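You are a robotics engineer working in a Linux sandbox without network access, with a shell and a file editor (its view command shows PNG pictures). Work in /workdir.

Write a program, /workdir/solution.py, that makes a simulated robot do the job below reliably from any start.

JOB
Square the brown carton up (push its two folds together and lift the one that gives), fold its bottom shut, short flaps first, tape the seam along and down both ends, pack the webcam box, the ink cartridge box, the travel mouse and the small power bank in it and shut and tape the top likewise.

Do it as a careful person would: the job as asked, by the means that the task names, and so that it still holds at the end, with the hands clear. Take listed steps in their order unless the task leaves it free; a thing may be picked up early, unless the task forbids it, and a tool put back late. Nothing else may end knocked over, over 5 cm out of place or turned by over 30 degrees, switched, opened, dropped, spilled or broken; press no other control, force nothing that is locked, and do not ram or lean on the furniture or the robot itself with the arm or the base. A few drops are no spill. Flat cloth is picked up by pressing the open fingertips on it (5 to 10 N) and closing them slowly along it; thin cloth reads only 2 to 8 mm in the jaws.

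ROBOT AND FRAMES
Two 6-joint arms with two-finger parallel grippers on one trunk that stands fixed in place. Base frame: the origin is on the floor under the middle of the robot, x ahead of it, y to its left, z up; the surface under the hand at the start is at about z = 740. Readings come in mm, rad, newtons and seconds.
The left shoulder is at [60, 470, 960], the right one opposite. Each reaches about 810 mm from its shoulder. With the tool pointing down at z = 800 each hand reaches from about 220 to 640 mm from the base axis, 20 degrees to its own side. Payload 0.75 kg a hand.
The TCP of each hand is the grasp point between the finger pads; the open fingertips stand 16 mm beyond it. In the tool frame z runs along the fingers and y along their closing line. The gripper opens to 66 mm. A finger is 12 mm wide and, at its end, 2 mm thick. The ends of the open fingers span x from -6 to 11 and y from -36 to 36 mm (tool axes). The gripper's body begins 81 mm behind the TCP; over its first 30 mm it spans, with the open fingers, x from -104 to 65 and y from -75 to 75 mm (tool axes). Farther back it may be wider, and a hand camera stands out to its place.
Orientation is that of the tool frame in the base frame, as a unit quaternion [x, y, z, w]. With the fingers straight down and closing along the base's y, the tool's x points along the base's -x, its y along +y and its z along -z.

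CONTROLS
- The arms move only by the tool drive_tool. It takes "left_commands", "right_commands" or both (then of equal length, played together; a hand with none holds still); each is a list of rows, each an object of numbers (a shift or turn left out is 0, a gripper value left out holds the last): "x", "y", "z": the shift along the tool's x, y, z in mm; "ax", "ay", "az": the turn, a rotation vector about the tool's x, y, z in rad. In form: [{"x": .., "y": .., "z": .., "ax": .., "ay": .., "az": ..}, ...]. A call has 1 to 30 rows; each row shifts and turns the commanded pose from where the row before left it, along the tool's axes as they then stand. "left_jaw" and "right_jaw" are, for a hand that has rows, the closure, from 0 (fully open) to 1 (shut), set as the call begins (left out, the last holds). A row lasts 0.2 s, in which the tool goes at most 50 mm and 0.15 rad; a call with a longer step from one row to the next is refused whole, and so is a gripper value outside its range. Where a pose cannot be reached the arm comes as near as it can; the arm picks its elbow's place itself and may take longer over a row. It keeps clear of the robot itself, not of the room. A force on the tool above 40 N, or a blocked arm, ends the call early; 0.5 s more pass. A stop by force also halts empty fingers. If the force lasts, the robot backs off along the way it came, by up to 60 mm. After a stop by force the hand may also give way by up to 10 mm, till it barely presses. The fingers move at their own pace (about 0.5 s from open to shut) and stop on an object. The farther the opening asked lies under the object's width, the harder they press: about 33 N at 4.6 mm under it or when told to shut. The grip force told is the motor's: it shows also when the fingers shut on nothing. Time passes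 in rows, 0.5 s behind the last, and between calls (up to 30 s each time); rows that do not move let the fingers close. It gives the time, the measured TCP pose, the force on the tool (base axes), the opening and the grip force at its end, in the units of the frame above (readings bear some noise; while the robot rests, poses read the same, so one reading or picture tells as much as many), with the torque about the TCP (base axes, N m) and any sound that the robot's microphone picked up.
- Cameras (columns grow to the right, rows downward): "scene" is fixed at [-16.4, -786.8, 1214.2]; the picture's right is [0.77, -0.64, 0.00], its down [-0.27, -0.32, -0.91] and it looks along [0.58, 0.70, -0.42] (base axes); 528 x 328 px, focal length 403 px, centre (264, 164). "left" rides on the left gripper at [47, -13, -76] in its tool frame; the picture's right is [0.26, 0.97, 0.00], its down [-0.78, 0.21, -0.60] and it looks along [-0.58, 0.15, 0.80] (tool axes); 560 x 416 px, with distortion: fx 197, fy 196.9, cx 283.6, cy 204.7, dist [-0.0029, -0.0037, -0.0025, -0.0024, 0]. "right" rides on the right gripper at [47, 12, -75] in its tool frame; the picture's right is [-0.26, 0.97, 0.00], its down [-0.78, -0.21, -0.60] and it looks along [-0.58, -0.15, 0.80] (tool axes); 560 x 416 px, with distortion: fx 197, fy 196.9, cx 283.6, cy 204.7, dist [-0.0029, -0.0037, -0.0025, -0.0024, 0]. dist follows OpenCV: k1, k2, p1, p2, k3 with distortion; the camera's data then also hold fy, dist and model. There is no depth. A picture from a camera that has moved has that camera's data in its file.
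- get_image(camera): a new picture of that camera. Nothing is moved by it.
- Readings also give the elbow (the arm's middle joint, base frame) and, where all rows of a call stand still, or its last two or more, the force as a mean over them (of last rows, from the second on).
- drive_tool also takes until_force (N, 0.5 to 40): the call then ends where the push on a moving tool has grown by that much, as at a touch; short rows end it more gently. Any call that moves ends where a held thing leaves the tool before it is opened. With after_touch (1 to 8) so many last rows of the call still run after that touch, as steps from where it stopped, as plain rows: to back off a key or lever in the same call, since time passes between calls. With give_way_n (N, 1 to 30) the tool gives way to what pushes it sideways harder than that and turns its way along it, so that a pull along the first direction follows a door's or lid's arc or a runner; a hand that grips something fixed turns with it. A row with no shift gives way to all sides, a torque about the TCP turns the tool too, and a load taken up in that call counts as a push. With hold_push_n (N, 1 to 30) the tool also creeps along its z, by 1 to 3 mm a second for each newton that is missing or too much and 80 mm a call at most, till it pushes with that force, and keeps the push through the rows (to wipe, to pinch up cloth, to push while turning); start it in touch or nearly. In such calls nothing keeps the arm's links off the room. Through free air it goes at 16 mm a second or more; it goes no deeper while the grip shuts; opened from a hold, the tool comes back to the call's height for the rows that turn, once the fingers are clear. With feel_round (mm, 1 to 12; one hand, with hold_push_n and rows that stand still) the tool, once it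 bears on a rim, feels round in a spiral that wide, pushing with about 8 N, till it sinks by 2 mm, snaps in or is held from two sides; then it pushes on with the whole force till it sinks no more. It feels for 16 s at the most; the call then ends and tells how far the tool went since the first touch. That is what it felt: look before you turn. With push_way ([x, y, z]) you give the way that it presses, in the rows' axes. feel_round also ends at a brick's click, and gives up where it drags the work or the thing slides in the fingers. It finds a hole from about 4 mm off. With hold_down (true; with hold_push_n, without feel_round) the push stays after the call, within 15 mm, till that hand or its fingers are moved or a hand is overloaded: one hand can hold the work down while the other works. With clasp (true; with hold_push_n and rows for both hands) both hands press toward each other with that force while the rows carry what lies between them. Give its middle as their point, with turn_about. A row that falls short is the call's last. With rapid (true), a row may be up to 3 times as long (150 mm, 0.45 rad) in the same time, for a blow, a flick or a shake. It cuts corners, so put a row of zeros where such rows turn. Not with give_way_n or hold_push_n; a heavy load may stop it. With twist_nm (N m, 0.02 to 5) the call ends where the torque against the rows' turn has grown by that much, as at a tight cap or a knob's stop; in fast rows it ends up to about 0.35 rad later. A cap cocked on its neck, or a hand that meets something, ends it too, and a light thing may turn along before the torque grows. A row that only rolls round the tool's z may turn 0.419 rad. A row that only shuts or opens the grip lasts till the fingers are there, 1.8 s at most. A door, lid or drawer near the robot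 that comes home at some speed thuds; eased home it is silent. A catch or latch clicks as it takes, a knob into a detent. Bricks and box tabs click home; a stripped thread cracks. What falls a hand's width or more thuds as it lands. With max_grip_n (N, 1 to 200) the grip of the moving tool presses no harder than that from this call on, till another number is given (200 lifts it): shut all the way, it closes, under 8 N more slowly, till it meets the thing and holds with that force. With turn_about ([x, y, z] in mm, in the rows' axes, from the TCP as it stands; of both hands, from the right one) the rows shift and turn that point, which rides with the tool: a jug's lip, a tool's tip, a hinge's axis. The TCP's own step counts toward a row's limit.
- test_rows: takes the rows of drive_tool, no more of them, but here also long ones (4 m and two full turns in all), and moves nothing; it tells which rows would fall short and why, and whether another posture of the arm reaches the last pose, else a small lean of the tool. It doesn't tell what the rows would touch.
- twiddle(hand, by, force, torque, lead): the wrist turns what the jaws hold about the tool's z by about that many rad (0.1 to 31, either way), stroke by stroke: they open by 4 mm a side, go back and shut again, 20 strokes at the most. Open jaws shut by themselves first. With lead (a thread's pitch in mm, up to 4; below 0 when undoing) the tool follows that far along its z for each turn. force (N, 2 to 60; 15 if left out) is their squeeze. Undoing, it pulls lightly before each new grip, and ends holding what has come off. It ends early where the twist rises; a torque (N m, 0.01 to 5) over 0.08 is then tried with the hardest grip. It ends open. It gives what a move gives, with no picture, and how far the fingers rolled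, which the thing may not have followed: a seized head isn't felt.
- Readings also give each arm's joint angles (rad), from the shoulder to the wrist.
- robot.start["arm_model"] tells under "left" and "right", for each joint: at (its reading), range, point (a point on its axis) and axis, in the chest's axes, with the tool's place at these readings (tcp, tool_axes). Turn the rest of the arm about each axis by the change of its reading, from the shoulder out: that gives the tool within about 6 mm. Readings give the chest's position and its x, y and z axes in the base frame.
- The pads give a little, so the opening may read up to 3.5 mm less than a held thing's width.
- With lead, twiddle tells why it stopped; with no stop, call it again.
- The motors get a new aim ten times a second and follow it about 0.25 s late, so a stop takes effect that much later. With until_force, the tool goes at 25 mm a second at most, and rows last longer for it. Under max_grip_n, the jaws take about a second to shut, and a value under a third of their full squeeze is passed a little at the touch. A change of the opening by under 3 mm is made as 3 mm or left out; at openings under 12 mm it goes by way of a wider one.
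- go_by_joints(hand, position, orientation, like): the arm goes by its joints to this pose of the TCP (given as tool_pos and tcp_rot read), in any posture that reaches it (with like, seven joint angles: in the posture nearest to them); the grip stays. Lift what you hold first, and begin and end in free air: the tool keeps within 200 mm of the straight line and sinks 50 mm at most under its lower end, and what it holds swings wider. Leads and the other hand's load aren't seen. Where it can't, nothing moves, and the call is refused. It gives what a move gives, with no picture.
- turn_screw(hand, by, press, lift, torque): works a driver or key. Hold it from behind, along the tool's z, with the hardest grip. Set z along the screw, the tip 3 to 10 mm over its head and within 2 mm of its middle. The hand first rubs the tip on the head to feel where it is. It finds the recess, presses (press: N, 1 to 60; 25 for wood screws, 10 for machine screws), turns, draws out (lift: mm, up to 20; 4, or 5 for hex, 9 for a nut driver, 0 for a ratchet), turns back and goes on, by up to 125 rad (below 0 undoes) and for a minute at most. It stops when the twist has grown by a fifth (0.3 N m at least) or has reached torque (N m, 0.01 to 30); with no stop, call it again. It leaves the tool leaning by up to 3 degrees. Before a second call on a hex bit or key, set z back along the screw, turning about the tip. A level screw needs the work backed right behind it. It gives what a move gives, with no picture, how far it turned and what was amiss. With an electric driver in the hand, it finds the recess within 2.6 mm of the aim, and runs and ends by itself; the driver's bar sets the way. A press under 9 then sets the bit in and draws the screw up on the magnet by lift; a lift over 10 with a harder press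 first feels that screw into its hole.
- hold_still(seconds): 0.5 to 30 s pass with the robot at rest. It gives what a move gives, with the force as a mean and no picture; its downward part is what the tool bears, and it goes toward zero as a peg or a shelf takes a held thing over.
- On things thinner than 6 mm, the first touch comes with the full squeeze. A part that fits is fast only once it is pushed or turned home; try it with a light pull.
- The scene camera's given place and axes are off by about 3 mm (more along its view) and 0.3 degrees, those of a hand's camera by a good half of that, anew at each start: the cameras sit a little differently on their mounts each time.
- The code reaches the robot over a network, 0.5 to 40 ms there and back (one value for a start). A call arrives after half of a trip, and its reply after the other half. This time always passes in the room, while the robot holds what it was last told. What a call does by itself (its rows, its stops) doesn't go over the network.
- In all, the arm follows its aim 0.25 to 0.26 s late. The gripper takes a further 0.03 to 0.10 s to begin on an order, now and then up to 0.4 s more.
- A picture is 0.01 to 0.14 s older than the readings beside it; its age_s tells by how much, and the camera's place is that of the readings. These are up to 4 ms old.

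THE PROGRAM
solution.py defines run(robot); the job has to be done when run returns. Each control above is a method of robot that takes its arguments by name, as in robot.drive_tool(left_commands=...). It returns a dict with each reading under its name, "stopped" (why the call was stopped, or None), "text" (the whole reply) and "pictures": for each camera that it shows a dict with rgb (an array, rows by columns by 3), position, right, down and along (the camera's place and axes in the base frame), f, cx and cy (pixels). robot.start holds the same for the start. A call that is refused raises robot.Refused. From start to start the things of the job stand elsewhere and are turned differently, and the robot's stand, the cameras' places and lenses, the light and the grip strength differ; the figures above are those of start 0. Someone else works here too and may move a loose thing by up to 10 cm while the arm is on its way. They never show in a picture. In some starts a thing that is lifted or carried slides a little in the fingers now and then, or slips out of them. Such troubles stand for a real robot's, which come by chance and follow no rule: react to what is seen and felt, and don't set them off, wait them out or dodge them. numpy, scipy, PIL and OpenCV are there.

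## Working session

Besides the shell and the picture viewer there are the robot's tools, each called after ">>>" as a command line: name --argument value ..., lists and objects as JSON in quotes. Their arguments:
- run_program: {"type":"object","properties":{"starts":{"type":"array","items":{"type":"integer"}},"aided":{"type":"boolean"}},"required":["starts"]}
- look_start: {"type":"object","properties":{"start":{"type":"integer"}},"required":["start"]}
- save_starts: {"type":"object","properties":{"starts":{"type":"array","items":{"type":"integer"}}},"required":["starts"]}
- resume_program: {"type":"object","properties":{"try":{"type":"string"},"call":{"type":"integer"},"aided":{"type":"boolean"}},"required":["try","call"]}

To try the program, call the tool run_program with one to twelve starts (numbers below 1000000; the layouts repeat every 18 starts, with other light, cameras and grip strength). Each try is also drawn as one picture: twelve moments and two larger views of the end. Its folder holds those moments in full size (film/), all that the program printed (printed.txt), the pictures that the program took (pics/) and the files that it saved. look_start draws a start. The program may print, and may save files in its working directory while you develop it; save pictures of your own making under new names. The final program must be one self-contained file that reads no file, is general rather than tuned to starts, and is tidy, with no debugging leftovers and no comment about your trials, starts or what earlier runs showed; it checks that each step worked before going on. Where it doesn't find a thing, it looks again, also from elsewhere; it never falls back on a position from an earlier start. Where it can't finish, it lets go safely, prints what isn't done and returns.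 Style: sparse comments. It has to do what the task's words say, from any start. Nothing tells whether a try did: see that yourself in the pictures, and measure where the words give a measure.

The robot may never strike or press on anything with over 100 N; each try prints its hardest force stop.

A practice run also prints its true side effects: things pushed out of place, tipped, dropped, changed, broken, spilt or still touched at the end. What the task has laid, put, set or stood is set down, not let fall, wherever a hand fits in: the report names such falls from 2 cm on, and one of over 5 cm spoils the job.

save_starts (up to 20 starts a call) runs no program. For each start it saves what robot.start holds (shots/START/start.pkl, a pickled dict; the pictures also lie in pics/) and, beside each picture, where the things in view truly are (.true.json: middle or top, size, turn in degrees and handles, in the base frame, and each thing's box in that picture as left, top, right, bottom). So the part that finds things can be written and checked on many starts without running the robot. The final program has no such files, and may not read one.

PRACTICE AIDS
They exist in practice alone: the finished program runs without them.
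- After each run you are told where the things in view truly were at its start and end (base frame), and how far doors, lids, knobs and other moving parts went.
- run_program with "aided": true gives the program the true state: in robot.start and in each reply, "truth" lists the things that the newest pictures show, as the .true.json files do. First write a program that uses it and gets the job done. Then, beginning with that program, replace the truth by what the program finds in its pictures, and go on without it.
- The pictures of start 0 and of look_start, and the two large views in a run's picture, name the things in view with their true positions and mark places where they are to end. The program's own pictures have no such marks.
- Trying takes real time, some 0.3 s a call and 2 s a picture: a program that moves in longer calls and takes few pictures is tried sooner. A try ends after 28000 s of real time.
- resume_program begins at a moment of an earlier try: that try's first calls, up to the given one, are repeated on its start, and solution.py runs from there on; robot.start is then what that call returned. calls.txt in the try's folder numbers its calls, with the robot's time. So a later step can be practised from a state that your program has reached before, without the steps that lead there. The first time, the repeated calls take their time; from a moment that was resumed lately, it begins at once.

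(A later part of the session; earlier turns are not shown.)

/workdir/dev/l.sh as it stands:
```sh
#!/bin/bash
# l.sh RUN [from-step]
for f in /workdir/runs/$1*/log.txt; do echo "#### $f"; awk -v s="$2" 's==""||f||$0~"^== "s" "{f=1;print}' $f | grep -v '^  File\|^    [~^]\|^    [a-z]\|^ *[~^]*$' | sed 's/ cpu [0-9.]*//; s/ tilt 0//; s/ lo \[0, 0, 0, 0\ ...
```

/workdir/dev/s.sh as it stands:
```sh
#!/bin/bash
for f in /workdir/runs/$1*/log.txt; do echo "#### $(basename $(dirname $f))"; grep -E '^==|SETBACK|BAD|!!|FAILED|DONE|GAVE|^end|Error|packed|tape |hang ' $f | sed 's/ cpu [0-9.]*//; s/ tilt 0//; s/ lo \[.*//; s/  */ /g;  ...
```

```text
truly, at the start (base frame, mm): brown carton middle [432.0, -212.0, 742.0], turned -89.0 degrees; webcam box middle [571.0, 35.0, 765.0], turned 45.0 degrees; brown carton inside top [387.0, -213.0, 818.0], turned -89.0 degrees; ink cartridge box middle [605.0, 148.0, 764.0], turned -34.0 degrees; travel mouse middle [428.0, -31.0, 756.0], turned 2.0 degrees; small power bank middle [442.0, 138.0, 751.0], turned -98.0 degrees; brown carton back wall middle [435.0, -361.0, 751.0], turned to 178.0 degrees (shut 90.0, open 0.0); brown carton back bottom flap middle [346.0, -363.0, 751.0], turned to 0.0 degrees (shut 90.0, open 0.0); brown carton front bottom flap middle [343.0, -213.0, 742.0], turned to 0.0 degrees (shut 90.0, open 0.0); brown carton left bottom flap middle [346.0, -178.0, 748.0], turned to 0.0 degrees (shut 90.0, open 0.0); brown carton left wall middle [431.0, -176.0, 748.0], turned to 2.0 degrees (shut 90.0, open 0.0); brown carton right bottom flap middle [351.0, -398.0, 744.0], turned to -0.0 degrees (shut 90.0, open 0.0); brown carton right wall middle [436.0, -397.0, 744.0], turned to 2.0 degrees (shut 90.0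, open 0.0); brown carton back top flap middle [524.0, -359.0, 751.0], turned to 0.0 degrees (shut 90.0, open 0.0); brown carton front top flap middle [520.0, -210.0, 742.0], turned to 0.0 degrees (shut 90.0, open 0.0); brown carton left top flap middle [516.0, -175.0, 748.0], turned to 0.0 degrees (shut 90.0, open 0.0)
truly, at the end (base frame, mm): brown carton middle [392.0, 0.0, 792.0], turned -30.0 degrees; blue tape gun middle [502.0, -564.0, 769.0], turned 1.0 degrees; brown carton left top flap middle [292.0, -30.0, 839.0], turned to 90.0 degrees (shut 90.0, open 0.0); brown carton left wall middle [259.0, -11.0, 792.0], turned to 88.2 degrees (shut 90.0, open 0.0); brown carton front top flap middle [373.0, -33.0, 843.0], turned to 90.3 degrees (shut 90.0, open 0.0); brown carton back top flap middle [338.0, -102.0, 843.0], turned to 90.3 degrees (shut 90.0, open 0.0); black power plug middle [517.0, -809.0, 746.0], turned -90.0 degrees; black power lead middle [422.0, -840.0, 743.0]; brown carton right top flap middle [419.0, -105.0, 839.0], turned to 90.0 degrees (shut 90.0, open 0.0); black power plug middle [517.0, -871.0, 746.0], turned -90.0 degrees; brown carton back wall middle [319.0, -135.0, 792.0], turned to 91.8 degrees (shut 90.0, open 0.0); brown carton back bottom flap middle [338.0, -102.0, 742.0], turned to 90.0 degrees (shut 90.0, open 0.0)
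truly, parts that move: brown carton back wall turns from 90 (shut) to 0 (open) degrees: 178 at the start, 45 to 178 on the way, 91.8 at the end; brown carton back bottom flap turns from 90 (shut) to 0 (open) degrees: 0 at the start, -10.4 to 90.4 on the way, 90 at the end; brown carton front bottom flap turns from 90 (shut) to 0 (open) degrees: 0 at the start, -3.1 to 90.4 on the way, 90 at the end; brown carton left bottom flap turns from 90 (shut) to 0 (open) degrees: 0 at the start, 0 to 149 on the way, 89.7 at the end; brown carton left wall turns from 90 (shut) to 0 (open) degrees: 2 at the start, 2 to 135 on the way, 88.2 at the end; brown carton right bottom flap turns from 90 (shut) to 0 (open) degrees: -0 at the start, -0 to 145.6 on the way, 89.7 at the end; brown carton right wall turns from 90 (shut) to 0 (open) degrees: 2 at the start, 2 to 135 on the way, 88.2 at the end; brown carton back top flap turns from 90 (shut) to 0 (open) degrees: 0 at the start, -11.6 to 90.3 on the way, 90.3 at the end
Setback: the tape does not take
Setback: the tape does not take
Setback: the tape does not take

start 59: the program ran to its end; ended at 1038 s after 782 calls; force stops 0; side effects: none; picture: runs/085_start59/film.png
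truly, at the start (base frame, mm): brown carton middle [429.0, -121.0, 742.0], turned -125.0 degrees; webcam box middle [457.0, 139.0, 765.0], turned -104.0 degrees; brown carton inside top [392.0, -95.0, 818.0], turned -125.0 degrees; ink cartridge box middle [392.0, 235.0, 764.0], turned -160.0 degrees; travel mouse middle [282.0, 93.0, 756.0], turned 174.0 degrees; small power bank middle [296.0, 213.0, 751.0], turned -91.0 degrees; brown carton back bottom flap middle [270.0, -192.0, 751.0], turned to 0.0 degrees (shut 90.0, open 0.0); brown carton front bottom flap middle [356.0, -70.0, 742.0], turned to 0.0 degrees (shut 90.0, open 0.0); brown carton left bottom flap middle [380.0, -43.0, 748.0], turned to 0.0 degrees (shut 90.0, open 0.0); brown carton back wall middle [342.0, -243.0, 751.0], turned to 178.0 degrees (shut 90.0, open 0.0); brown carton left wall middle [449.0, -92.0, 748.0], turned to 2.0 degrees (shut 90.0, open 0.0); brown carton right bottom flap middle [253.0, -223.0, 744.0], turned to -0.0 degrees (shut 90.0, open 0.0); brown carton back top flap middle [415.0, -295.0, 751.0], turned to 0.0 degrees (shut 90.0, open 0.0); brown carton front top flap middle [501.0, -172.0, 742.0], turned to 0.0 degrees (shut 90.0, open 0.0); brown carton left top flap middle [518.0, -141.0, 748.0], turned to 0.0 degrees (shut 90.0, open 0.0); leaflet middle [695.0, -103.0, 873.0], turned -104.0 degrees
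truly, at the end (base frame, mm): brown carton middle [407.0, 3.0, 792.0], turned -28.0 degrees; blue tape gun middle [424.0, -490.0, 769.0], turned 23.0 degrees; brown carton left top flap middle [309.0, -30.0, 839.0], turned to 90.1 degrees (shut 90.0, open 0.0); brown carton left wall middle [274.0, -13.0, 792.0], turned to 88.3 degrees (shut 90.0, open 0.0); brown carton front top flap middle [389.0, -31.0, 843.0], turned to 90.3 degrees (shut 90.0, open 0.0); black power plug middle [467.0, -709.0, 746.0], turned -90.0 degrees; brown carton back top flap middle [357.0, -101.0, 843.0], turned to 90.3 degrees (shut 90.0, open 0.0); black power lead middle [372.0, -740.0, 743.0]; black power plug middle [467.0, -771.0, 746.0], turned -90.0 degrees; brown carton back wall middle [339.0, -135.0, 792.0], turned to 91.7 degrees (shut 90.0, open 0.0); yellow network plug middle [468.0, -839.0, 746.0], turned -90.0 degrees
truly, parts that move: brown carton back bottom flap turns from 90 (shut) to 0 (open) degrees: 0 at the start, -11.9 to 90.4 on the way, 90.1 at the end; brown carton front bottom flap turns from 90 (shut) to 0 (open) degrees: 0 at the start, -1.5 to 90.4 on the way, 90.1 at the end; brown carton left bottom flap turns from 90 (shut) to 0 (open) degrees: 0 at the start, 0 to 150.3 on the way, 89.7 at the end; brown carton back wall turns from 90 (shut) to 0 (open) degrees: 178 at the start, 45 to 178 on the way, 91.7 at the end; brown carton left wall turns from 90 (shut) to 0 (open) degrees: 2 at the start, 2 to 135 on the way, 88.3 at the end; brown carton right bottom flap turns from 90 (shut) to 0 (open) degrees: -0 at the start, -0 to 151.9 on the way, 89.7 at the end; brown carton back top flap turns from 90 (shut) to 0 (open) degrees: 0 at the start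, -12.6 to 90.4 on the way, 90.3 at the end; brown carton front top flap turns from 90 (shut) to 0 (open) degrees: 0 at the start, -0.8 to 90.4 on the way, 90.3 at the end
Setback: stopped in row 7 (left hand): the held thing left the tool; the commanded pose is now the measured one

start 67: the program ran to its end; ended at 994 s after 819 calls; force stops 0; side effects: none; picture: runs/085_start67/film.png
truly, at the start (base frame, mm): brown carton middle [501.0, -37.0, 742.0], turned -84.0 degrees; webcam box middle [617.0, 174.0, 765.0], turned -30.0 degrees; brown carton inside top [457.0, -42.0, 818.0], turned -84.0 degrees; ink cartridge box middle [528.0, 272.0, 764.0], turned 177.0 degrees; travel mouse middle [496.0, 129.0, 756.0], turned 72.0 degrees; small power bank middle [341.0, 312.0, 751.0], turned 120.0 degrees; brown carton left bottom flap middle [413.0, -12.0, 748.0], turned to 0.0 degrees (shut 90.0, open 0.0); brown carton front bottom flap middle [413.0, -47.0, 742.0], turned to 0.0 degrees (shut 90.0, open 0.0); brown carton back bottom flap middle [429.0, -196.0, 751.0], turned to 0.0 degrees (shut 90.0, open 0.0); brown carton right bottom flap middle [437.0, -231.0, 744.0], turned to -0.0 degrees (shut 90.0, open 0.0); brown carton left wall middle [497.0, -2.0, 748.0], turned to 2.0 degrees (shut 90.0, open 0.0); brown carton back wall middle [518.0, -186.0, 751.0], turned to 178.0 degrees (shut 90.0, open 0.0); brown carton left top flap middle [581.0, 7.0, 748.0], turned to 0.0 degrees (shut 90.0, open 0.0); brown carton right wall middle [522.0, -221.0, 744.0], turned to 2.0 degrees (shut 90.0, open 0.0); brown carton front top flap middle [589.0, -27.0, 742.0], turned to 0.0 degrees (shut 90.0, open 0.0); folded red t-shirt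 middle [470.0, 670.0, 771.0], turned -89.0 degrees
truly, at the end (base frame, mm): brown carton middle [391.0, 15.0, 792.0], turned -28.0 degrees; blue tape gun middle [372.0, -451.0, 789.0], turned 76.0 degrees; black power plug middle [517.0, -659.0, 746.0], turned -90.0 degrees; black power lead middle [422.0, -690.0, 743.0]; black power plug middle [517.0, -721.0, 746.0], turned -90.0 degrees; folded red t-shirt middle [470.0, 670.0, 771.0], turned -89.0 degrees; brown carton right top flap middle [421.0, -89.0, 839.0], turned to 90.0 degrees (shut 90.0, open 0.0); folded cream t-shirt middle [473.0, 674.0, 750.0], turned -91.0 degrees; brown carton right wall middle [455.0, -106.0, 792.0], turned to 88.3 degrees (shut 90.0, open 0.0); yellow network plug middle [518.0, -789.0, 746.0], turned -90.0 degrees; brown carton back top flap middle [340.0, -88.0, 843.0], turned to 90.2 degrees (shut 90.0, open 0.0); brown carton back wall middle [322.0, -122.0, 792.0], turned to 91.7 degrees (shut 90.0, open 0.0)
truly, parts that move: brown carton left bottom flap turns from 90 (shut) to 0 (open) degrees: 0 at the start, 0 to 149.6 on the way, 89.7 at the end; brown carton front bottom flap turns from 90 (shut) to 0 (open) degrees: 0 at the start, -2 to 90.4 on the way, 90 at the end; brown carton back bottom flap turns from 90 (shut) to 0 (open) degrees: 0 at the start, -11 to 90.4 on the way, 90 at the end; brown carton right bottom flap turns from 90 (shut) to 0 (open) degrees: -0 at the start, -0 to 151.9 on the way, 89.7 at the end; brown carton left wall turns from 90 (shut) to 0 (open) degrees: 2 at the start, 2 to 135 on the way, 88.3 at the end; brown carton back wall turns from 90 (shut) to 0 (open) degrees: 178 at the start, 45 to 178 on the way, 91.7 at the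 end; brown carton left top flap turns from 90 (shut) to 0 (open) degrees: 0 at the start, 0 to 150.6 on the way, 90 at the end; brown carton right wall turns from 90 (shut) to 0 (open) degrees: 2 at the start, 2 to 135 on the way, 88.3 at the end
Setback: stopped in row 19 (right hand): the held thing left the tool; the commanded pose is now the measured one
Setback: the tape gun is not found
Setback: the tape gun is not found
Setback: the tape gun is not found
Setback: the tape gun is not found
Setback: the tape gun is not found
Setback: the tape gun is not found

start 73: the program ran to its end; ended at 1010 s after 772 calls; force stops 0; side effects: none; picture: runs/085_start73/film.png
truly, at the start (base frame, mm): brown carton middle [420.0, -216.0, 742.0], turned -55.0 degrees; webcam box middle [617.0, 78.0, 765.0], turned 76.0 degrees; brown carton inside top [384.0, -241.0, 818.0], turned -55.0 degrees; ink cartridge box middle [528.0, 145.0, 764.0], turned 119.0 degrees; travel mouse middle [489.0, 10.0, 756.0], turned -97.0 degrees; small power bank middle [328.0, 130.0, 751.0], turned 38.0 degrees; brown carton back wall middle [506.0, -339.0, 751.0], turned to 178.0 degrees (shut 90.0, open 0.0); brown carton back bottom flap middle [432.0, -390.0, 751.0], turned to 0.0 degrees (shut 90.0, open 0.0); brown carton right wall middle [526.0, -368.0, 744.0], turned to 2.0 degrees (shut 90.0, open 0.0); brown carton right bottom flap middle [456.0, -416.0, 744.0], turned to -0.0 degrees (shut 90.0, open 0.0); brown carton front bottom flap middle [347.0, -266.0, 742.0], turned to 0.0 degrees (shut 90.0, open 0.0); brown carton back top flap middle [579.0, -289.0, 751.0], turned to 0.0 degrees (shut 90.0, open 0.0); brown carton left wall middle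 [400.0, -187.0, 748.0], turned to 2.0 degrees (shut 90.0, open 0.0); brown carton left bottom flap middle [331.0, -235.0, 748.0], turned to 0.0 degrees (shut 90.0, open 0.0); brown carton right top flap middle [595.0, -320.0, 744.0], turned to -0.0 degrees (shut 90.0, open 0.0); brown carton front top flap middle [494.0, -165.0, 742.0], turned to 0.0 degrees (shut 90.0, open 0.0)
truly, at the end (base frame, mm): brown carton middle [391.0, 14.0, 792.0], turned -28.0 degrees; blue tape gun middle [517.0, -618.0, 769.0], turned 14.0 degrees; brown carton left top flap middle [292.0, -19.0, 839.0], turned to 90.1 degrees (shut 90.0, open 0.0); black power plug middle [517.0, -809.0, 746.0], turned -90.0 degrees; brown carton left wall middle [258.0, -2.0, 792.0], turned to 88.0 degrees (shut 90.0, open 0.0); brown carton front top flap middle [373.0, -19.0, 843.0], turned to 90.3 degrees (shut 90.0, open 0.0); black power lead middle [422.0, -840.0, 743.0]; brown carton back top flap middle [341.0, -90.0, 843.0], turned to 90.3 degrees (shut 90.0, open 0.0); black power plug middle [517.0, -871.0, 746.0], turned -90.0 degrees; brown carton right top flap middle [421.0, -90.0, 839.0], turned to 90.0 degrees (shut 90.0, open 0.0); yellow network plug middle [518.0, -939.0, 746.0], turned -90.0 degrees; brown carton back wall middle [323.0, -124.0, 792.0], turned to 92.0 degrees (shut 90.0, open 0.0)
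truly, parts that move: brown carton back wall turns from 90 (shut) to 0 (open) degrees: 178 at the start, 45 to 178 on the way, 92 at the end; brown carton back bottom flap turns from 90 (shut) to 0 (open) degrees: 0 at the start, -11.3 to 90.4 on the way, 90 at the end; brown carton right wall turns from 90 (shut) to 0 (open) degrees: 2 at the start, 2 to 135 on the way, 88 at the end; brown carton right bottom flap turns from 90 (shut) to 0 (open) degrees: -0 at the start, -0 to 154.6 on the way, 89.7 at the end; brown carton front bottom flap turns from 90 (shut) to 0 (open) degrees: 0 at the start, -9.9 to 90.4 on the way, 90 at the end; brown carton back top flap turns from 90 (shut) to 0 (open) degrees: 0 at the start, -13.3 to 90.3 on the way, 90.3 at the end; brown carton left wall turns from 90 (shut) to 0 (open) degrees: 2 at the start, 2 to 135 on the way, 88 at the end; brown carton left bottom flap turns from 90 (shut) to 0 (open) degrees: 0 at the start, 0 to 150.6 on the way, 89.7 at the end

start 76: the program ran to its end; ended at 1055 s after 815 calls; force stops 1, the hardest at 40 N; side effects: none; picture: runs/085_start76/film.png
truly, at the start (base frame, mm): brown carton middle [410.0, -169.0, 742.0], turned -103.0 degrees; webcam box middle [596.0, 144.0, 765.0], turned 161.0 degrees; brown carton inside top [367.0, -159.0, 818.0], turned -103.0 degrees; ink cartridge box middle [443.0, 174.0, 764.0], turned 15.0 degrees; travel mouse middle [478.0, 58.0, 756.0], turned 117.0 degrees; small power bank middle [306.0, 55.0, 751.0], turned -76.0 degrees; brown carton left bottom flap middle [335.0, -116.0, 748.0], turned to 0.0 degrees (shut 90.0, open 0.0); brown carton front bottom flap middle [323.0, -149.0, 742.0], turned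 to 0.0 degrees (shut 90.0, open 0.0); brown carton left wall middle [418.0, -134.0, 748.0], turned to 2.0 degrees (shut 90.0, open 0.0); brown carton back bottom flap middle [290.0, -295.0, 751.0], turned to 0.0 degrees (shut 90.0, open 0.0); brown carton back wall middle [377.0, -315.0, 751.0], turned to 178.0 degrees (shut 90.0, open 0.0); brown carton left top flap middle [501.0, -153.0, 748.0], turned to 0.0 degrees (shut 90.0, open 0.0); brown carton front top flap middle [497.0, -188.0, 742.0], turned to 0.0 degrees (shut 90.0, open 0.0); brown carton back top flap middle [464.0, -334.0, 751.0], turned to 0.0 degrees (shut 90.0, open 0.0)
truly, at the end (base frame, mm): brown carton middle [392.0, 18.0, 792.0], turned -28.0 degrees; blue tape gun middle [458.0, -549.0, 769.0], turned -2.0 degrees; brown carton left top flap middle [294.0, -16.0, 839.0], turned to 90.0 degrees (shut 90.0, open 0.0); brown carton left wall middle [260.0, 0.0, 792.0], turned to 88.2 degrees (shut 90.0, open 0.0); brown carton front top flap middle [375.0, -16.0, 843.0], turned to 90.3 degrees (shut 90.0, open 0.0); black power plug middle [517.0, -759.0, 746.0], turned -90.0 degrees; brown carton back top flap middle [343.0, -87.0, 843.0], turned to 90.2 degrees (shut 90.0, open 0.0); black power lead middle [423.0, -790.0, 743.0]; black power plug middle [517.0, -821.0, 746.0], turned -90.0 degrees; brown carton back wall middle [325.0, -120.0, 792.0], turned to 91.8 degrees (shut 90.0, open 0.0); yellow network plug middle [519.0, -889.0, 746.0], turned -90.0 degrees
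truly, parts that move: brown carton left bottom flap turns from 90 (shut) to 0 (open) degrees: 0 at the start, 0 to 150.8 on the way, 89.8 at the end; brown carton front bottom flap turns from 90 (shut) to 0 (open) degrees: 0 at the start, -1.7 to 90.4 on the way, 90.1 at the end; brown carton left wall turns from 90 (shut) to 0 (open) degrees: 2 at the start, 2 to 135 on the way, 88.2 at the end; brown carton back bottom flap turns from 90 (shut) to 0 (open) degrees: 0 at the start, -12.3 to 90.4 on the way, 90.1 at the end; brown carton back wall turns from 90 (shut) to 0 (open) degrees: 178 at the start, 45 to 178 on the way, 91.8 at the end; brown carton left top flap turns from 90 (shut) to 0 (open) degrees: 0 at the start, 0 to 150.2 on the way, 90 at the end; brown carton front top flap turns from 90 (shut) to 0 (open) degrees: 0 at the start, -1.4 to 90.4 on the way, 90.3 at the end; brown carton back top flap turns from 90 (shut) to 0 (open) degrees: 0 at the start, -12.1 to 90.4 on the way, 90.2 at the end
Setback: stopped in row 6 (right hand): the force on the tool passed its limit at 40 N (the readings are from after the stop); the commanded pose is now the measured one
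Setback: stopped in row 7 (left hand): the held thing left the tool; the commanded pose is now the measured one

start 82: the program ran to its end; ended at 1356 s after 1019 calls; force stops 0; side effects: none; picture: runs/085_start82/film.png
truly, at the start (base frame, mm): brown carton middle [395.0, -124.0, 742.0], turned -119.0 degrees; webcam box middle [564.0, 194.0, 765.0], turned -143.0 degrees; brown carton inside top [356.0, -102.0, 818.0], turned -119.0 degrees; ink cartridge box middle [433.0, 246.0, 764.0], turned -122.0 degrees; travel mouse middle [336.0, 130.0, 756.0], turned -59.0 degrees; small power bank middle [535.0, 56.0, 751.0], turned -89.0 degrees; brown carton back wall middle [322.0, -255.0, 751.0], turned to 178.0 degrees (shut 90.0, open 0.0); brown carton left wall middle [412.0, -93.0, 748.0], turned to 2.0 degrees (shut 90.0, open 0.0); brown carton front top flap middle [472.0, -167.0, 742.0], turned to 0.0 degrees (shut 90.0, open 0.0); brown carton left top flap middle [486.0, -134.0, 748.0], turned to 0.0 degrees (shut 90.0, open 0.0); brown carton back top flap middle [399.0, -298.0, 751.0], turned to 0.0 degrees (shut 90.0, open 0.0); brown carton front bottom flap middle [317.0, -81.0, 742.0], turned to 0.0 degrees (shut 90.0, open 0.0); brown carton left bottom flap middle [337.0, -52.0, 748.0], turned to 0.0 degrees (shut 90.0, open 0.0); brown carton back bottom flap middle [244.0, -212.0, 751.0], turned to 0.0 degrees (shut 90.0, open 0.0); brown carton right bottom flap middle [230.0, -244.0, 744.0], turned to -0.0 degrees (shut 90.0, open 0.0); leaflet middle [765.0, -109.0, 873.0], turned -93.0 degrees
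truly, at the end (base frame, mm): brown carton middle [401.0, 9.0, 792.0], turned -29.0 degrees; blue tape gun middle [511.0, -521.0, 769.0], turned 18.0 degrees; brown carton left top flap middle [302.0, -23.0, 839.0], turned to 90.0 degrees (shut 90.0, open 0.0); black power plug middle [467.0, -709.0, 746.0], turned -90.0 degrees; brown carton left wall middle [268.0, -6.0, 792.0], turned to 88.3 degrees (shut 90.0, open 0.0); brown carton front top flap middle [383.0, -24.0, 843.0], turned to 90.3 degrees (shut 90.0, open 0.0); black power plug middle [467.0, -771.0, 746.0], turned -90.0 degrees; brown carton back top flap middle [349.0, -94.0, 843.0], turned to 90.3 degrees (shut 90.0, open 0.0); black power lead middle [372.0, -740.0, 743.0]; yellow network plug middle [468.0, -839.0, 746.0], turned -90.0 degrees; brown carton back wall middle [331.0, -128.0, 792.0], turned to 91.7 degrees (shut 90.0, open 0.0); yellow network plug middle [468.0, -901.0, 746.0], turned -90.0 degrees
truly, parts that move: brown carton back wall turns from 90 (shut) to 0 (open) degrees: 178 at the start, 45 to 178 on the way, 91.7 at the end; brown carton left wall turns from 90 (shut) to 0 (open) degrees: 2 at the start, 2 to 135 on the way, 88.3 at the end; brown carton front top flap turns from 90 (shut) to 0 (open) degrees: 0 at the start, -1.5 to 90.4 on the way, 90.3 at the end; brown carton left top flap turns from 90 (shut) to 0 (open) degrees: 0 at the start, 0 to 150.7 on the way, 90 at the end; brown carton back top flap turns from 90 (shut) to 0 (open) degrees: 0 at the start, -12.6 to 90.3 on the way, 90.3 at the end; brown carton front bottom flap turns from 90 (shut) to 0 (open) degrees: 0 at the start, -1.6 to 90.4 on the way, 90 at the end; brown carton left bottom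 flap turns from 90 (shut) to 0 (open) degrees: 0 at the start, 0 to 149.8 on the way, 89.7 at the end; brown carton back bottom flap turns from 90 (shut) to 0 (open) degrees: 0 at the start, -11.1 to 90.4 on the way, 90.1 at the end
Setback: the tape does not take
Setback: stopped in row 7 (left hand): the held thing left the tool; the commanded pose is now the measured one
Setback: stopped in row 26 (right hand): the held thing left the tool; the commanded pose is now the measured one
```

```bash
cd /workdir; dev/s.sh 085 | grep -v 'packed .* True\|^ *BAD\|hang piv' | cut -c1-200
```

```text
#### 085_start54
 [survey 0] [clear 29] [square 93] [stand 135] [close 153] [seal 271]
 329 432s SETBACK the tape does not take @ shut:1866 seal:2065 seal:1805 tape_far_end:1703 tries:1696
 !! 333 434.9 ['heard: snap']
 352 474s tape [4,4,4] [seal 397]
 461 592s SETBACK the tape does not take @ shut:1866 seal:2065 seal:1805 tape_far_end:1703 tries:1696
 !! 465 595.5 ['heard: snap']
 484 635s tape [4,4,4] [seal 542]
 603 768s SETBACK the tape does not take @ shut:1866 seal:2065 seal:1805 tape_far_end:1703 tries:1696
 !! 607 771.4 ['heard: snap']
 626 810s tape [4,4,4] [seal 670]
 !! 736 932.3 ['heard: rip,rip']
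 !! 778 982.5 ['heard: snap']
 793 1014s tape [60,212,72] [tip 797] [stand2 818] [pack 834]
 !! 1104 1404.2 ['heard: snap,rip']
 !! 1123 1423.4 ['heard: rip,rip']
 !! 1159 1464.6 ['heard: snap,rip']
 !! 1163 1470.4 ['heard: snap']
 1178 1502s tape [60,212,140] [tidy 1182]
DONE [354.9 -65.6 792.5] yaw -29.7 tilt 1 sh 88 up [90,90,90,90]
end call 1186
#### 085_start56
 [survey 0] [clear 29] [square 111] [stand 154]
 !! 165 280.0 ["left hand out of reach,approached as far as the arm can: row 1 (row 1: the arm can't take that pose"] [close 171] [seal 275]
 !! 380 514.6 ['heard: snap']
 394 545s tape [56,212,64] [tip 398] [stand2 419]
 !! 432 599.0 ["left hand out of reach,approached as far as the arm can: row 1 (row 1: the arm can't take that pose"]
 !! 476 670.2 ["left hand out of reach,approached as far as the arm can: row 1 (row 1: the arm can't take that pose"] [pack 482]
 !! 732 987.1 ['heard: rip,snap,rip']
 !! 734 988.2 ['heard: snap,rip']
 !! 797 1056.3 ['heard: snap,rip']
 !! 802 1063.0 ['heard: snap']
 816 1093s tape [64,212,112] [tidy 820]
DONE [350.6 -53.4 792.5] yaw -29.0 tilt 1 sh 89 up [90,90,90,90]
end call 824
#### 085_start57
 [survey 0] [clear 29]
 !! 68 115.5 stopped in row 6 (left hand): the held thing left the tool; the commanded pose is now the []
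 68 116s SETBACK stopped in row 6 (left hand): the held thing left the tool; the commanded pose i @ clear_table:1185 park:1173 pick:1133 [square 167] [stand 218] [close 237] [seal 337]
 !! 402 552.1 ['heard: rip,rip']
 !! 434 595.6 ['heard: snap']
 449 627s tape [60,212,64] [tip 453] [stand2 474] [pack 490]
 !! 556 780.5 stopped in row 6 (left hand): the held thing left the tool; the commanded pose is now the []
 556 780s SETBACK stopped in row 6 (left hand): the held thing left the tool; the commanded pose i @ pack:1228 stow:1196 pick:1133
 !! 824 1090.9 ['heard: snap,rip']
 !! 827 1095.8 ['heard: snap']
 842 1127s tape [104,212,112] [tidy 846]
DONE [386.6 -52.4 792.5] yaw -28.9 tilt 3 sh 88 up [90,90,90,90]
end call 850
#### 085_start59
 [survey 0] [clear 29]
 !! 78 134.4 stopped in row 7 (left hand): the held thing left the tool; the commanded pose is now the []
 78 134s SETBACK stopped in row 7 (left hand): the held thing left the tool; the commanded pose i @ clear_table:1185 park:1173 pick:1133 [square 133] [stand 180] [close 197] [seal 294]
 !! 393 524.7 ['heard: snap']
 407 555s tape [60,212,60] [tip 411] [stand2 432] [pack 450]
 !! 712 945.2 ['heard: rip,snap,rip']
 !! 714 946.3 ['heard: snap,rip']
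 !! 731 963.2 ['heard: rip,rip']
 !! 754 994.0 ['heard: snap,rip']
 !! 760 1001.0 ['heard: snap']
 774 1031s tape [84,212,100] [tidy 778]
DONE [373. -59. 792.5] yaw -28.3 tilt 4 sh 88 up [90,90,90,90]
end call 782
#### 085_start60
 [survey 0] [clear 29] [square 109] [stand 156] [close 173] [seal 285]
 !! 386 492.7 ['heard: snap']
 400 523s tape [60,212,68] [tip 404] [stand2 424] [pack 442]
 !! 759 963.2 ['heard: snap,rip']
 !! 763 969.1 ['heard: snap']
 777 999s tape [64,212,120] [tidy 781]
DONE [373.8 -65.6 792.5] yaw -27.5 tilt 1 sh 88 up [90,90,90,90]
end call 785
#### 085_start63
 [survey 0] [clear 29] [square 110] [stand 152] [close 169] [seal 292]
 !! 376 498.6 ['heard: snap']
 390 529s tape [68,212,60] [tip 394] [stand2 414] [pack 431]
 !! 733 954.3 ['heard: snap']
 747 985s tape [80,212,112] [tidy 751]
DONE [362.6 -62.5 792.5] yaw -29.9 tilt 1 sh 89 up [90,90,90,90]
end call 755
#### 085_start67
 [survey 0] [clear 29] [square 68] [stand 110] [close 128] [seal 225]
 !! 339 427.1 ['heard: snap']
 354 459s tape [60,212,60] [tip 358] [stand2 379] [pack 395]
 !! 662 831.3 ['heard: snap,rip']
 !! 689 857.8 ['heard: rip,rip']
 !! 712 888.9 ['heard: snap,rip']
 !! 719 896.9 ['heard: snap']
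 !! 723 908.7 stopped in row 19 (right hand): the held thing left the tool; the commanded pose is now th []
 723 909s SETBACK stopped in row 19 (right hand): the held thing left the tool; the commanded pose @ shut:1866 seal:2065 seal:1808 return_gun:1789 travel:943 travel:356
 736 926s tape [76,212,120] [tidy 740]
 744 933s SETBACK the tape gun is not found @ tidy_gun:1836 see_gun:2024 see_gun:1568
 756 944s SETBACK the tape gun is not found @ tidy_gun:1836 see_gun:2024 see_gun:1568
 768 953s SETBACK the tape gun is not found @ tidy_gun:1836 see_gun:2024 see_gun:1568
 780 963s SETBACK the tape gun is not found @ tidy_gun:1836 see_gun:2024 see_gun:1568
 792 973s SETBACK the tape gun is not found @ tidy_gun:1836 see_gun:2024 see_gun:1568
 804 983s SETBACK the tape gun is not found @ tidy_gun:1836 see_gun:2024 see_gun:1568
 816 993s SETBACK the tape gun is not found @ tidy_gun:1836 see_gun:2024 see_gun:1568
end call 819
#### 085_start68
 [survey 0] [clear 29] [square 127] [stand 169] [close 187] [seal 289]
 !! 320 435.8 stopped in row 4 (right hand): the force on the tool passed its limit at 42 N (the reading []
 320 436s SETBACK stopped in row 4 (right hand): the force on the tool passed its limit at 42 N (t @ shut:1866 seal:2065 seal:1804 fetch_gun:1639 return_gun:1792
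 !! 334 463.9 stopped in row 4 (right hand): the force on the tool passed its limit at 43 N (the reading []
 !! 344 487.4 stopped in row 4 (right hand): the force on the tool passed its limit at 44 N (the reading []
 !! 354 511.0 stopped in row 4 (right hand): the force on the tool passed its limit at 46 N (the reading []
 359 519s tape [4,4,4] [seal 404]
 412 569s SETBACK the tape gun is not found @ shut:1866 seal:2065 seal:1804 fetch_gun:1635 take_gun:1574 see_gun:2024 see_gun:1568
 !! 426 592.1 stopped in row 4 (right hand): the force on the tool passed its limit at 49 N (the reading []
 !! 436 615.8 stopped in row 5 (right hand): the force on the tool passed its limit at 46 N (the reading []
 !! 446 639.3 stopped in row 4 (right hand): the force on the tool passed its limit at 55 N (the reading []
 451 647s tape [4,4,4]
 516 714s SETBACK the tape gun is not found @ shut:1866 seal:2065 seal:1804 fetch_gun:1635 take_gun:1574 see_gun:2024 see_gun:1568
 !! 530 736.7 stopped in row 5 (right hand): the force on the tool passed its limit at 47 N (the reading []
 !! 540 760.5 stopped in row 4 (right hand): the force on the tool passed its limit at 51 N (the reading []
 !! 550 784.4 stopped in row 4 (right hand): the force on the tool passed its limit at 57 N (the reading []
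 555 792s tape [4,4,4] [seal 602]
 610 845s SETBACK the tape gun is not found @ shut:1866 seal:2065 seal:1804 fetch_gun:1635 take_gun:1574 see_gun:2024 see_gun:1568
 !! 624 867.5 stopped in row 4 (right hand): the force on the tool passed its limit at 52 N (the reading []
 !! 635 891.9 stopped in row 4 (right hand): the force on the tool passed its limit at 55 N (the reading []
 !! 645 915.5 stopped in row 4 (right hand): the force on the tool passed its limit at 54 N (the reading []
 650 924s tape [4,4,4]
 695 968s SETBACK the long flaps are not held down @ shut:1865 close:1544 close_empty:1510 straddle:1493
 !! 708 990.8 stopped in row 4 (right hand): the force on the tool passed its limit at 48 N (the reading []
 !! 718 1014.7 stopped in row 4 (right hand): the force on the tool passed its limit at 49 N (the reading []
 !! 728 1038.6 stopped in row 4 (right hand): the force on the tool passed its limit at 53 N (the reading [] [seal 782]
 790 1109s SETBACK the tape gun is not found @ shut:1866 seal:2065 seal:1804 fetch_gun:1635 take_gun:1574 see_gun:2024 see_gun:1568
 !! 804 1131.6 stopped in row 4 (right hand): the force on the tool passed its limit at 52 N (the reading []
 !! 814 1155.2 stopped in row 5 (right hand): the force on the tool passed its limit at 48 N (the reading []
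 !! 824 1178.8 stopped in row 4 (right hand): the force on the tool passed its limit at 56 N (the reading []
 829 1187s tape [4,4,4] [seal 878]
 886 1238s SETBACK the tape gun is not found @ shut:1866 seal:2065 seal:1804 fetch_gun:1635 take_gun:1574 see_gun:2024 see_gun:1568
 !! 900 1260.5 stopped in row 4 (right hand): the force on the tool passed its limit at 51 N (the reading []
 !! 910 1284.3 stopped in row 4 (right hand): the force on the tool passed its limit at 52 N (the reading []
 !! 920 1307.9 stopped in row 4 (right hand): the force on the tool passed its limit at 55 N (the reading []
GAVE UP close
end call 920
#### 085_start71
 [survey 0] [clear 29] [square 86] [stand 129] [close 146] [seal 250]
 !! 314 415.8 ['heard: rip,rip']
 !! 353 464.4 ['heard: snap']
 367 488s tape [64,212,60] [tip 371] [stand2 391] [pack 408]
 !! 721 912.2 ['heard: snap,rip']
 !! 727 919.1 ['heard: snap']
 741 944s tape [80,212,116] [tidy 745]
DONE [359.6 -54.6 792.5] yaw -26.9 tilt 1 sh 88 up [90,90,90,90]
end call 749
#### 085_start73
 [survey 0] [clear 29] [square 110] [stand 160] [close 178] [seal 290]
 !! 375 493.6 ['heard: snap']
 390 526s tape [60,212,64] [tip 394] [stand2 415] [pack 431]
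 !! 720 932.8 ['heard: rip,rip']
 !! 745 964.5 ['heard: snap,rip']
 !! 749 970.2 ['heard: snap']
 764 1002s tape [104,212,120] [tidy 768]
DONE [356.5 -54.2 792.5] yaw -27.9 sh 88 up [90,90,90,90]
end call 772
#### 085_start76
 [survey 0] [clear 29] [square 93]
 !! 117 198.4 stopped in row 6 (right hand): the force on the tool passed its limit at 40 N (the reading []
 117 198s SETBACK stopped in row 6 (right hand): the force on the tool passed its limit at 40 N (t @ square_up:1335 pop:1283 [stand 160] [close 178] [seal 285]
 !! 333 440.0 ['heard: rip,rip']
 !! 344 452.2 ['heard: rip,rip']
 !! 381 498.9 ['heard: snap']
 396 531s tape [56,212,60] [tip 400] [stand2 421] [pack 438]
 !! 505 684.6 stopped in row 7 (left hand): the held thing left the tool; the commanded pose is now the []
 505 685s SETBACK stopped in row 7 (left hand): the held thing left the tool; the commanded pose i @ pack:1228 stow:1196 pick:1133
 !! 755 970.2 ['heard: rip,rip']
 !! 779 1002.3 ['heard: snap,rip']
 !! 791 1015.2 ['heard: snap']
 807 1048s tape [88,212,200] [tidy 811]
DONE [359.6 -45.5 792.5] yaw -27.7 tilt 3 sh 88 up [90,90,90,90]
end call 815
#### 085_start82
 [survey 0] [clear 29] [square 86] [stand 128]
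 320 405s SETBACK the tape does not take @ shut:1866 seal:2065 seal:1805 tape_far_end:1703 tries:1696
 342 446s tape [4,4,4] [seal 393]
 !! 520 668.3 ['heard: snap']
 534 698s tape [56,212,68] [tip 538] [stand2 559] [pack 576]
 !! 665 890.4 stopped in row 7 (left hand): the held thing left the tool; the commanded pose is now the []
 665 890s SETBACK stopped in row 7 (left hand): the held thing left the tool; the commanded pose i @ pack:1228 stow:1196 pick:1133
 !! 936 1228.1 ['heard: rip,rip']
 !! 962 1260.1 ['heard: snap,rip']
 !! 966 1266.0 ['heard: snap']
 !! 970 1279.2 stopped in row 26 (right hand): the held thing left the tool; the commanded pose is now th []
 970 1279s SETBACK stopped in row 26 (right hand): the held thing left the tool; the commanded pose @ shut:1866 seal:2065 seal:1808 return_gun:1789 travel:943 travel:356
 983 1298s tape [92,212,104] [tidy 987]
DONE [366.2 -53.9 792.5] yaw -29.4 tilt 3 sh 88 up [90,90,90,90]
end call 1019
```

```bash
cd /workdir; dev/l.sh 085_start68 seal | grep -v '^ b ' | head -22 | cut -c1-200; dev/l.sh 085_start54 seal | grep -v '^ b ' | head -28 | cut -c1-170;  dev/l.sh 085_start54 seal | grep -v '^ b ' | grep -A22 '^== seal call 670' | cut -c1-170; dev/l.sh 085_start82 seal | grep -v '^ b ' | head -24 | cut -c1-170
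```

```text
#### /workdir/runs/085_start68/log.txt

== seal call 289 clock 385.6 real 671
 293 388s locate q 0.57 [381.7 -78.2 866.5] yaw -32.9 sh 90 up [90,90,90,90]  err [-0.3 -1.2] -0.4
 297 392s gun at [ 366.8 -629.5] 35 true [365.0,-627.0,769.0]
 314 423s gun q 0.63 seen [ 111. -131. 112.] was [115. -8. 55.] piv 43/3 lean 3 side -41  err true [ 109. -130. 114.] box [-1. -1.] 0.2
 314 423s hang piv 4 [45. 3. -3.] F 28.8
 !! 320 435.8 stopped in row 4 (right hand): the force on the tool passed its limit at 42 N (the reading []
 320 436s SETBACK stopped in row 4 (right hand): the force on the tool passed its limit at 42 N (t @ shut:1866 seal:2065 seal:1804 fetch_gun:1639 return_gun:1792
 !! 334 463.9 stopped in row 4 (right hand): the force on the tool passed its limit at 43 N (the reading []
 !! 344 487.4 stopped in row 4 (right hand): the force on the tool passed its limit at 44 N (the reading []
 !! 354 511.0 stopped in row 4 (right hand): the force on the tool passed its limit at 46 N (the reading []
 359 519s locate q 0.32 [383.2 -76.5 866.5] yaw -33.3 sh 90 up [90,90,90,90]  err [ 0.7 -0. ] -0.7
 359 519s tape [4,4,4]
 367 524s shear q 0.38 [383.6 -75.8 866.5] yaw -33.7 sh 90 up [90,90,90,90]  err [1.2 0.3] -1.0 sh 93 [90. 90. 53. 53.]
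 367 524s flaps q 0.53 [383.8 -75.9 866.5] yaw -33.4 sh 90 up [90,90,53,53]  err [1.4 0.3] -0.8 sh 93 [90. 90. 53. 53.]
 396 552s flaps q 0.63 [386.9 -74.5 866.5] yaw -32.7 sh 90 up [90,90,52,91]  err [ 4.2 -0.3] 0.0 sh 92 [91. 91. 53. 90.]
 404 563s flaps q 0.72 [378.9 -81.4 866.5] yaw -34.7 sh 90 up [90,90,88,86]  err [ 0.9 -0.8] -0.2 sh 91 [90. 90. 89. 88.]
 404 563s straddle height 2
== seal call 404 clock 563.4 real 913
 408 566s locate q 0.51 [379.5 -82.8 866.5] yaw -35.0 sh 90 up [90,90,90,90]  err [ 1.4 -2.3] -0.4
 412 569s SETBACK the tape gun is not found @ shut:1866 seal:2065 seal:1804 fetch_gun:1635 take_gun:1574 see_gun:2024 see_gun:1568
#### /workdir/runs/085_start54/log.txt

== seal call 271 clock 362.3 real 649
 275 365s locate q 0.52 [373.3 -68.6 866.5] yaw -31.7 sh 90 up [90,90,90,90]  err [0.3 2. ] -0.1
 279 369s gun at [ 399.7 -571.4] -1 true [395.0,-573.0,769.0]
 294 400s gun q 0.53 seen [115. -2. 57.] was [115. -12. 53.] piv 43/46 lean 3 side 4  err true [112. -5. 58.] box [2. 3.] -0.7
 294 400s hang piv 45 [ 40. 5. -15.] F 20.2
 300 405s gun q 0.40 seen [146. 1. 6.] was [146. 0. 9.] piv 46/47 lean -10 side 0  err true [140. -4. 11.] box [0. 3.] 0.0
 303 409s roll [124,-48,-10,[-5.0,0.0]] - [112. 3. -44.] op 23.0  err true [125. -1. -47.] box [0. 3.] 0.0
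 308 412s gun q 0.44 seen [142. 1. 7.] was [143. 1. 11.] piv 47/46 lean -10 side -1  err true [141. -6. 12.] box [2. 2.] -0.7
 311 416s roll [124,-48,-10,[-6.0,0.0]] - [106. 1. -42.] op 23.6  err true [127. -3. -46.] box [2. 2.] -0.7
 316 419s gun q 0.40 seen [145. -4. 8.] was [146. -2. 11.] piv 46/46 lean -10 side -1  err true [144. 1. 14.] box [5. 9.] -0.4
 320 424s roll [124,-48,-10,[-8.0,0.0]] - [ 98. 2. -41.] op 24.4  err true [126. 6. -45.] box [5. 9.] -0.4
 325 427s gun q 0.48 seen [143. -5. 7.] was [143. 1. 8.] piv 46/44 lean -10 side -1  err true [146. -14. 10.] box [-2. -4.] -0.7
 328 432s roll [124,-48,-10,[-10.0,0.0]] - [ 96. 5. -39.] op 24.6  err true [128. -4. -46.] box [-2. -4.] -0.6
 329 432s SETBACK the tape does not take @ shut:1866 seal:2065 seal:1805 tape_far_end:1703 tries:1696
 !! 333 434.9 ['heard: snap']
 352 474s locate q 0.34 [370.3 -63.2 866.5] yaw -32.0 sh 90 up [90,90,90,90]  err [ 5.3 -1.7] 0.1
 352 474s tape [4,4,4]
 360 479s shear q 0.33 [365.8 -58.9 866.5] yaw -32.4 sh 90 up [90,90,90,90]  err [0.9 2.6] -0.3 sh 92 [89. 88. 53. 53.]
 360 479s flaps q 0.47 [367.2 -59.4 866.5] yaw -32.7 sh 90 up [90,90,55,57]  err [2.3 2.1] -0.6 sh 92 [89. 88. 53. 53.]
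 390 508s flaps q 0.61 [370.5 -55.8 866.5] yaw -31.5 sh 90 up [90,90,56,91]  err [3.9 3.7] 0.6 sh 92 [90. 90. 53. 90.]
 397 518s flaps q 0.67 [363.5 -61.9 866.5] yaw -32.8 sh 90 up [90,90,88,88]  err [0.3 2.6] -0.7 sh 92 [90. 90. 90. 89.]
 397 518s straddle height -0
== seal call 397 clock 518.1 real 872
 401 521s locate q 0.50 [364.3 -62.8 866.5] yaw -31.8 sh 90 up [90,90,90,90]  err [1.1 1.8] 0.3
 405 524s gun at [ 404.9 -572.5] -1 true [401.0,-575.0,769.0]
 422 556s gun q 0.55 seen [116. 3. 57.] was [117. -9. 53.] piv 43/47 lean 3 side 5  err true [113. -1. 58.] box [1. 1.] -0.5
== seal call 670 clock 854.5 real 1302
 674 857s locate q 0.51 [371.7 -67.7 866.5] yaw -29.4 sh 90 up [90,90,90,90]  err [0. 2.4] 0.7
 678 861s gun at [ 411.8 -574.2] -1 true [407.0,-577.0,769.0]
 696 895s gun q 0.54 seen [118. 6. 58.] was [118. -5. 54.] piv 43/47 lean 3 side 5  err true [114. 1. 59.] box [2. 2.] -0.5
 696 895s hang piv 45 [ 40. 5. -15.] F 19.9
 704 902s gun q 0.42 seen [141. -4. 4.] was [142. -5. 6.] piv 47/47 lean -11 side -0  err true [138. -7. 8.] box [2. 3.] -0.2
 707 906s roll [124,-48,-10,[-5.0,0.0]] rip [111. 2. -43.] op 23.0  err true [125. -2. -46.] box [2. 3.] -0.2
 709 907s roll [124,-18,-10,[-6.0,0.0]] rip [107. -1. -16.] op 23.6  err true [127. -3. -21.] box [2. 3.] -0.2
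 711 908s roll [124,0,-10,[-7.0,0.0]] rip [101. 1. 11.] op 23.6  err true [121. -4. 6.] box [2. 3.] -0.2
 713 910s roll [124,22.0,-10,[-8.0,0.0]] - [65. 7. 43.] op 21.8  err true [62. 2. 43.] box [2. 3.] -0.2
 719 913s gun q 0.52 seen [93. -0. 30.] was [93. 2. 32.] piv 47/46 lean -0 side 1  err true [93. -7. 32.] box [ 2. -0.] -1.5
 722 917s roll [92,12,0,[0,-15]] - [105. -1. 10.] op 21.8
 723 918s roll [25,12,0,[0,-15]] rip [41. -0. 10.] op 21.8
 726 922s gun q 0.44 seen [42. -6. 13.] was [42. -1. 10.] piv 46/45 lean 2 side 0  err true [ 35. -10. 13.] box [-0. -1.] -0.2
 731 926s gun q 0.42 seen [42. -1. 32.] was [42. -0. 35.] piv 45/44 lean 0 side 2  err true [37. -4. 35.] box [-1. -1.] -0.2
 735 930s roll [35,12,0,[0,-15]] rip [42. 4. 8.] op 21.8
 !! 736 932.3 ['heard: rip,rip']
 736 932s roll [-39,12,0,[0,-15]] rip,rip [-26. 5. 9.] op 21.8
 738 932s gun q 0.50 seen [-26. -6. 7.] was [-26. 4. 9.] piv 44/42 lean 2 side -0  err true [-32. -7. 12.] box [-0. -1.] 0.2
 743 936s gun q 0.50 seen [-24. 1. 30.] was [-24. 4. 35.] piv 42/41 lean 0 side 1  err true [-31. 7. 42.] box [-0. -1.] 0.2
 746 940s roll [-29,12,0,[0,-15]] - [-15. -5. 2.] op 21.8
 747 942s roll [-100,12,0,[0,-15]] rip [-82. 4. 3.] op 21.8
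 748 943s roll [-123.0,12,0,[0,-15]] rip [-108. 3. 3.] op 21.8  err true [-105. 8. 14.] box [ 5. -3.] 0.3
#### /workdir/runs/085_start82/log.txt

== seal call 255 clock 331.1 real 586
 259 334s locate q 0.53 [386. -81.4 866.5] yaw -32.0 sh 90 up [90,90,90,90]  err [-2. 2.6] 0.9
 263 338s gun at [ 434.1 -558.1] 19 true [432.0,-561.0,769.0]
 281 369s gun q 0.60 seen [116. -48. 68.] was [117. -10. 56.] piv 43/32 lean 3 side -13  err true [117. -49. 69.] box [-3. 3.] 0.8
 281 369s hang piv 31 [41. -2. -4.] F 26.3
 287 375s gun q 0.57 seen [141. 3. 8.] was [142. 1. 9.] piv 32/33 lean -30 side 0  err true [141. 1. 10.] box [-2. 1.] 0.7
 291 380s roll [124,-48,-30,[-5.0,0.0]] - [119. 1. -53.] op 21.8  err true [126. -1. -55.] box [-2. 1.] 0.7
 297 384s gun q 0.49 seen [145. 2. 5.] was [146. -1. 6.] piv 33/33 lean -30 side 1  err true [150. -0. 4.] box [-3. 4.] 0.6
 301 389s roll [124,-48,-30,[-6.0,0.0]] - [113. -0. -55.] op 22.6  err true [126. -4. -63.] box [-3. 4.] 0.6
 306 392s gun q 0.51 seen [143. 3. 8.] was [144. 1. 9.] piv 33/34 lean -30 side 0  err true [148. 7. 9.] box [2. 8.] 0.7
 309 396s roll [124,-48,-30,[-8.0,0.0]] - [109. 1. -53.] op 23.0  err true [126. 2. -64.] box [2. 7.] 0.6
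 315 400s gun q 0.52 seen [144. 6. 12.] was [145. 2. 14.] piv 34/35 lean -30 side 2  err true [152. -7. 11.] box [-6. -3.] 0.4
 319 405s roll [124,-48,-30,[-10.0,0.0]] - [ 96. 1. -51.] op 24.7  err true [127. -16. -72.] box [-6. -3.] 0.4
 320 405s SETBACK the tape does not take @ shut:1866 seal:2065 seal:1805 tape_far_end:1703 tries:1696
 342 446s locate q 0.38 [384. -78.4 866.5] yaw -32.8 sh 90 up [90,90,90,90]  err [ 0.3 -1.2] -0.0
 342 446s tape [4,4,4]
 350 451s shear q 0.40 [379.4 -72.2 866.5] yaw -33.8 sh 90 up [90,90,90,90]  err [-4.3 5. ] -1.0 sh 93 [89. 91. 53. 53.]
 350 451s flaps q 0.52 [381.1 -72.5 866.5] yaw -33.3 sh 90 up [90,90,53,55]  err [-2.6 4.7] -0.6 sh 93 [89. 91. 53. 53.]
 385 483s flaps q 0.69 [383.9 -71. 866.5] yaw -32.8 sh 90 up [90,90,52,88]  err [-0.1 5.2] -0.1 sh 93 [91. 91. 53. 90.]
 393 494s flaps q 0.68 [376.8 -76.4 866.5] yaw -34.1 sh 90 up [90,90,88,86]  err [-3.2 5.3] 0.4 sh 92 [90. 91. 87. 86.]
 393 494s straddle height 3
== seal call 393 clock 494.5 real 827
```

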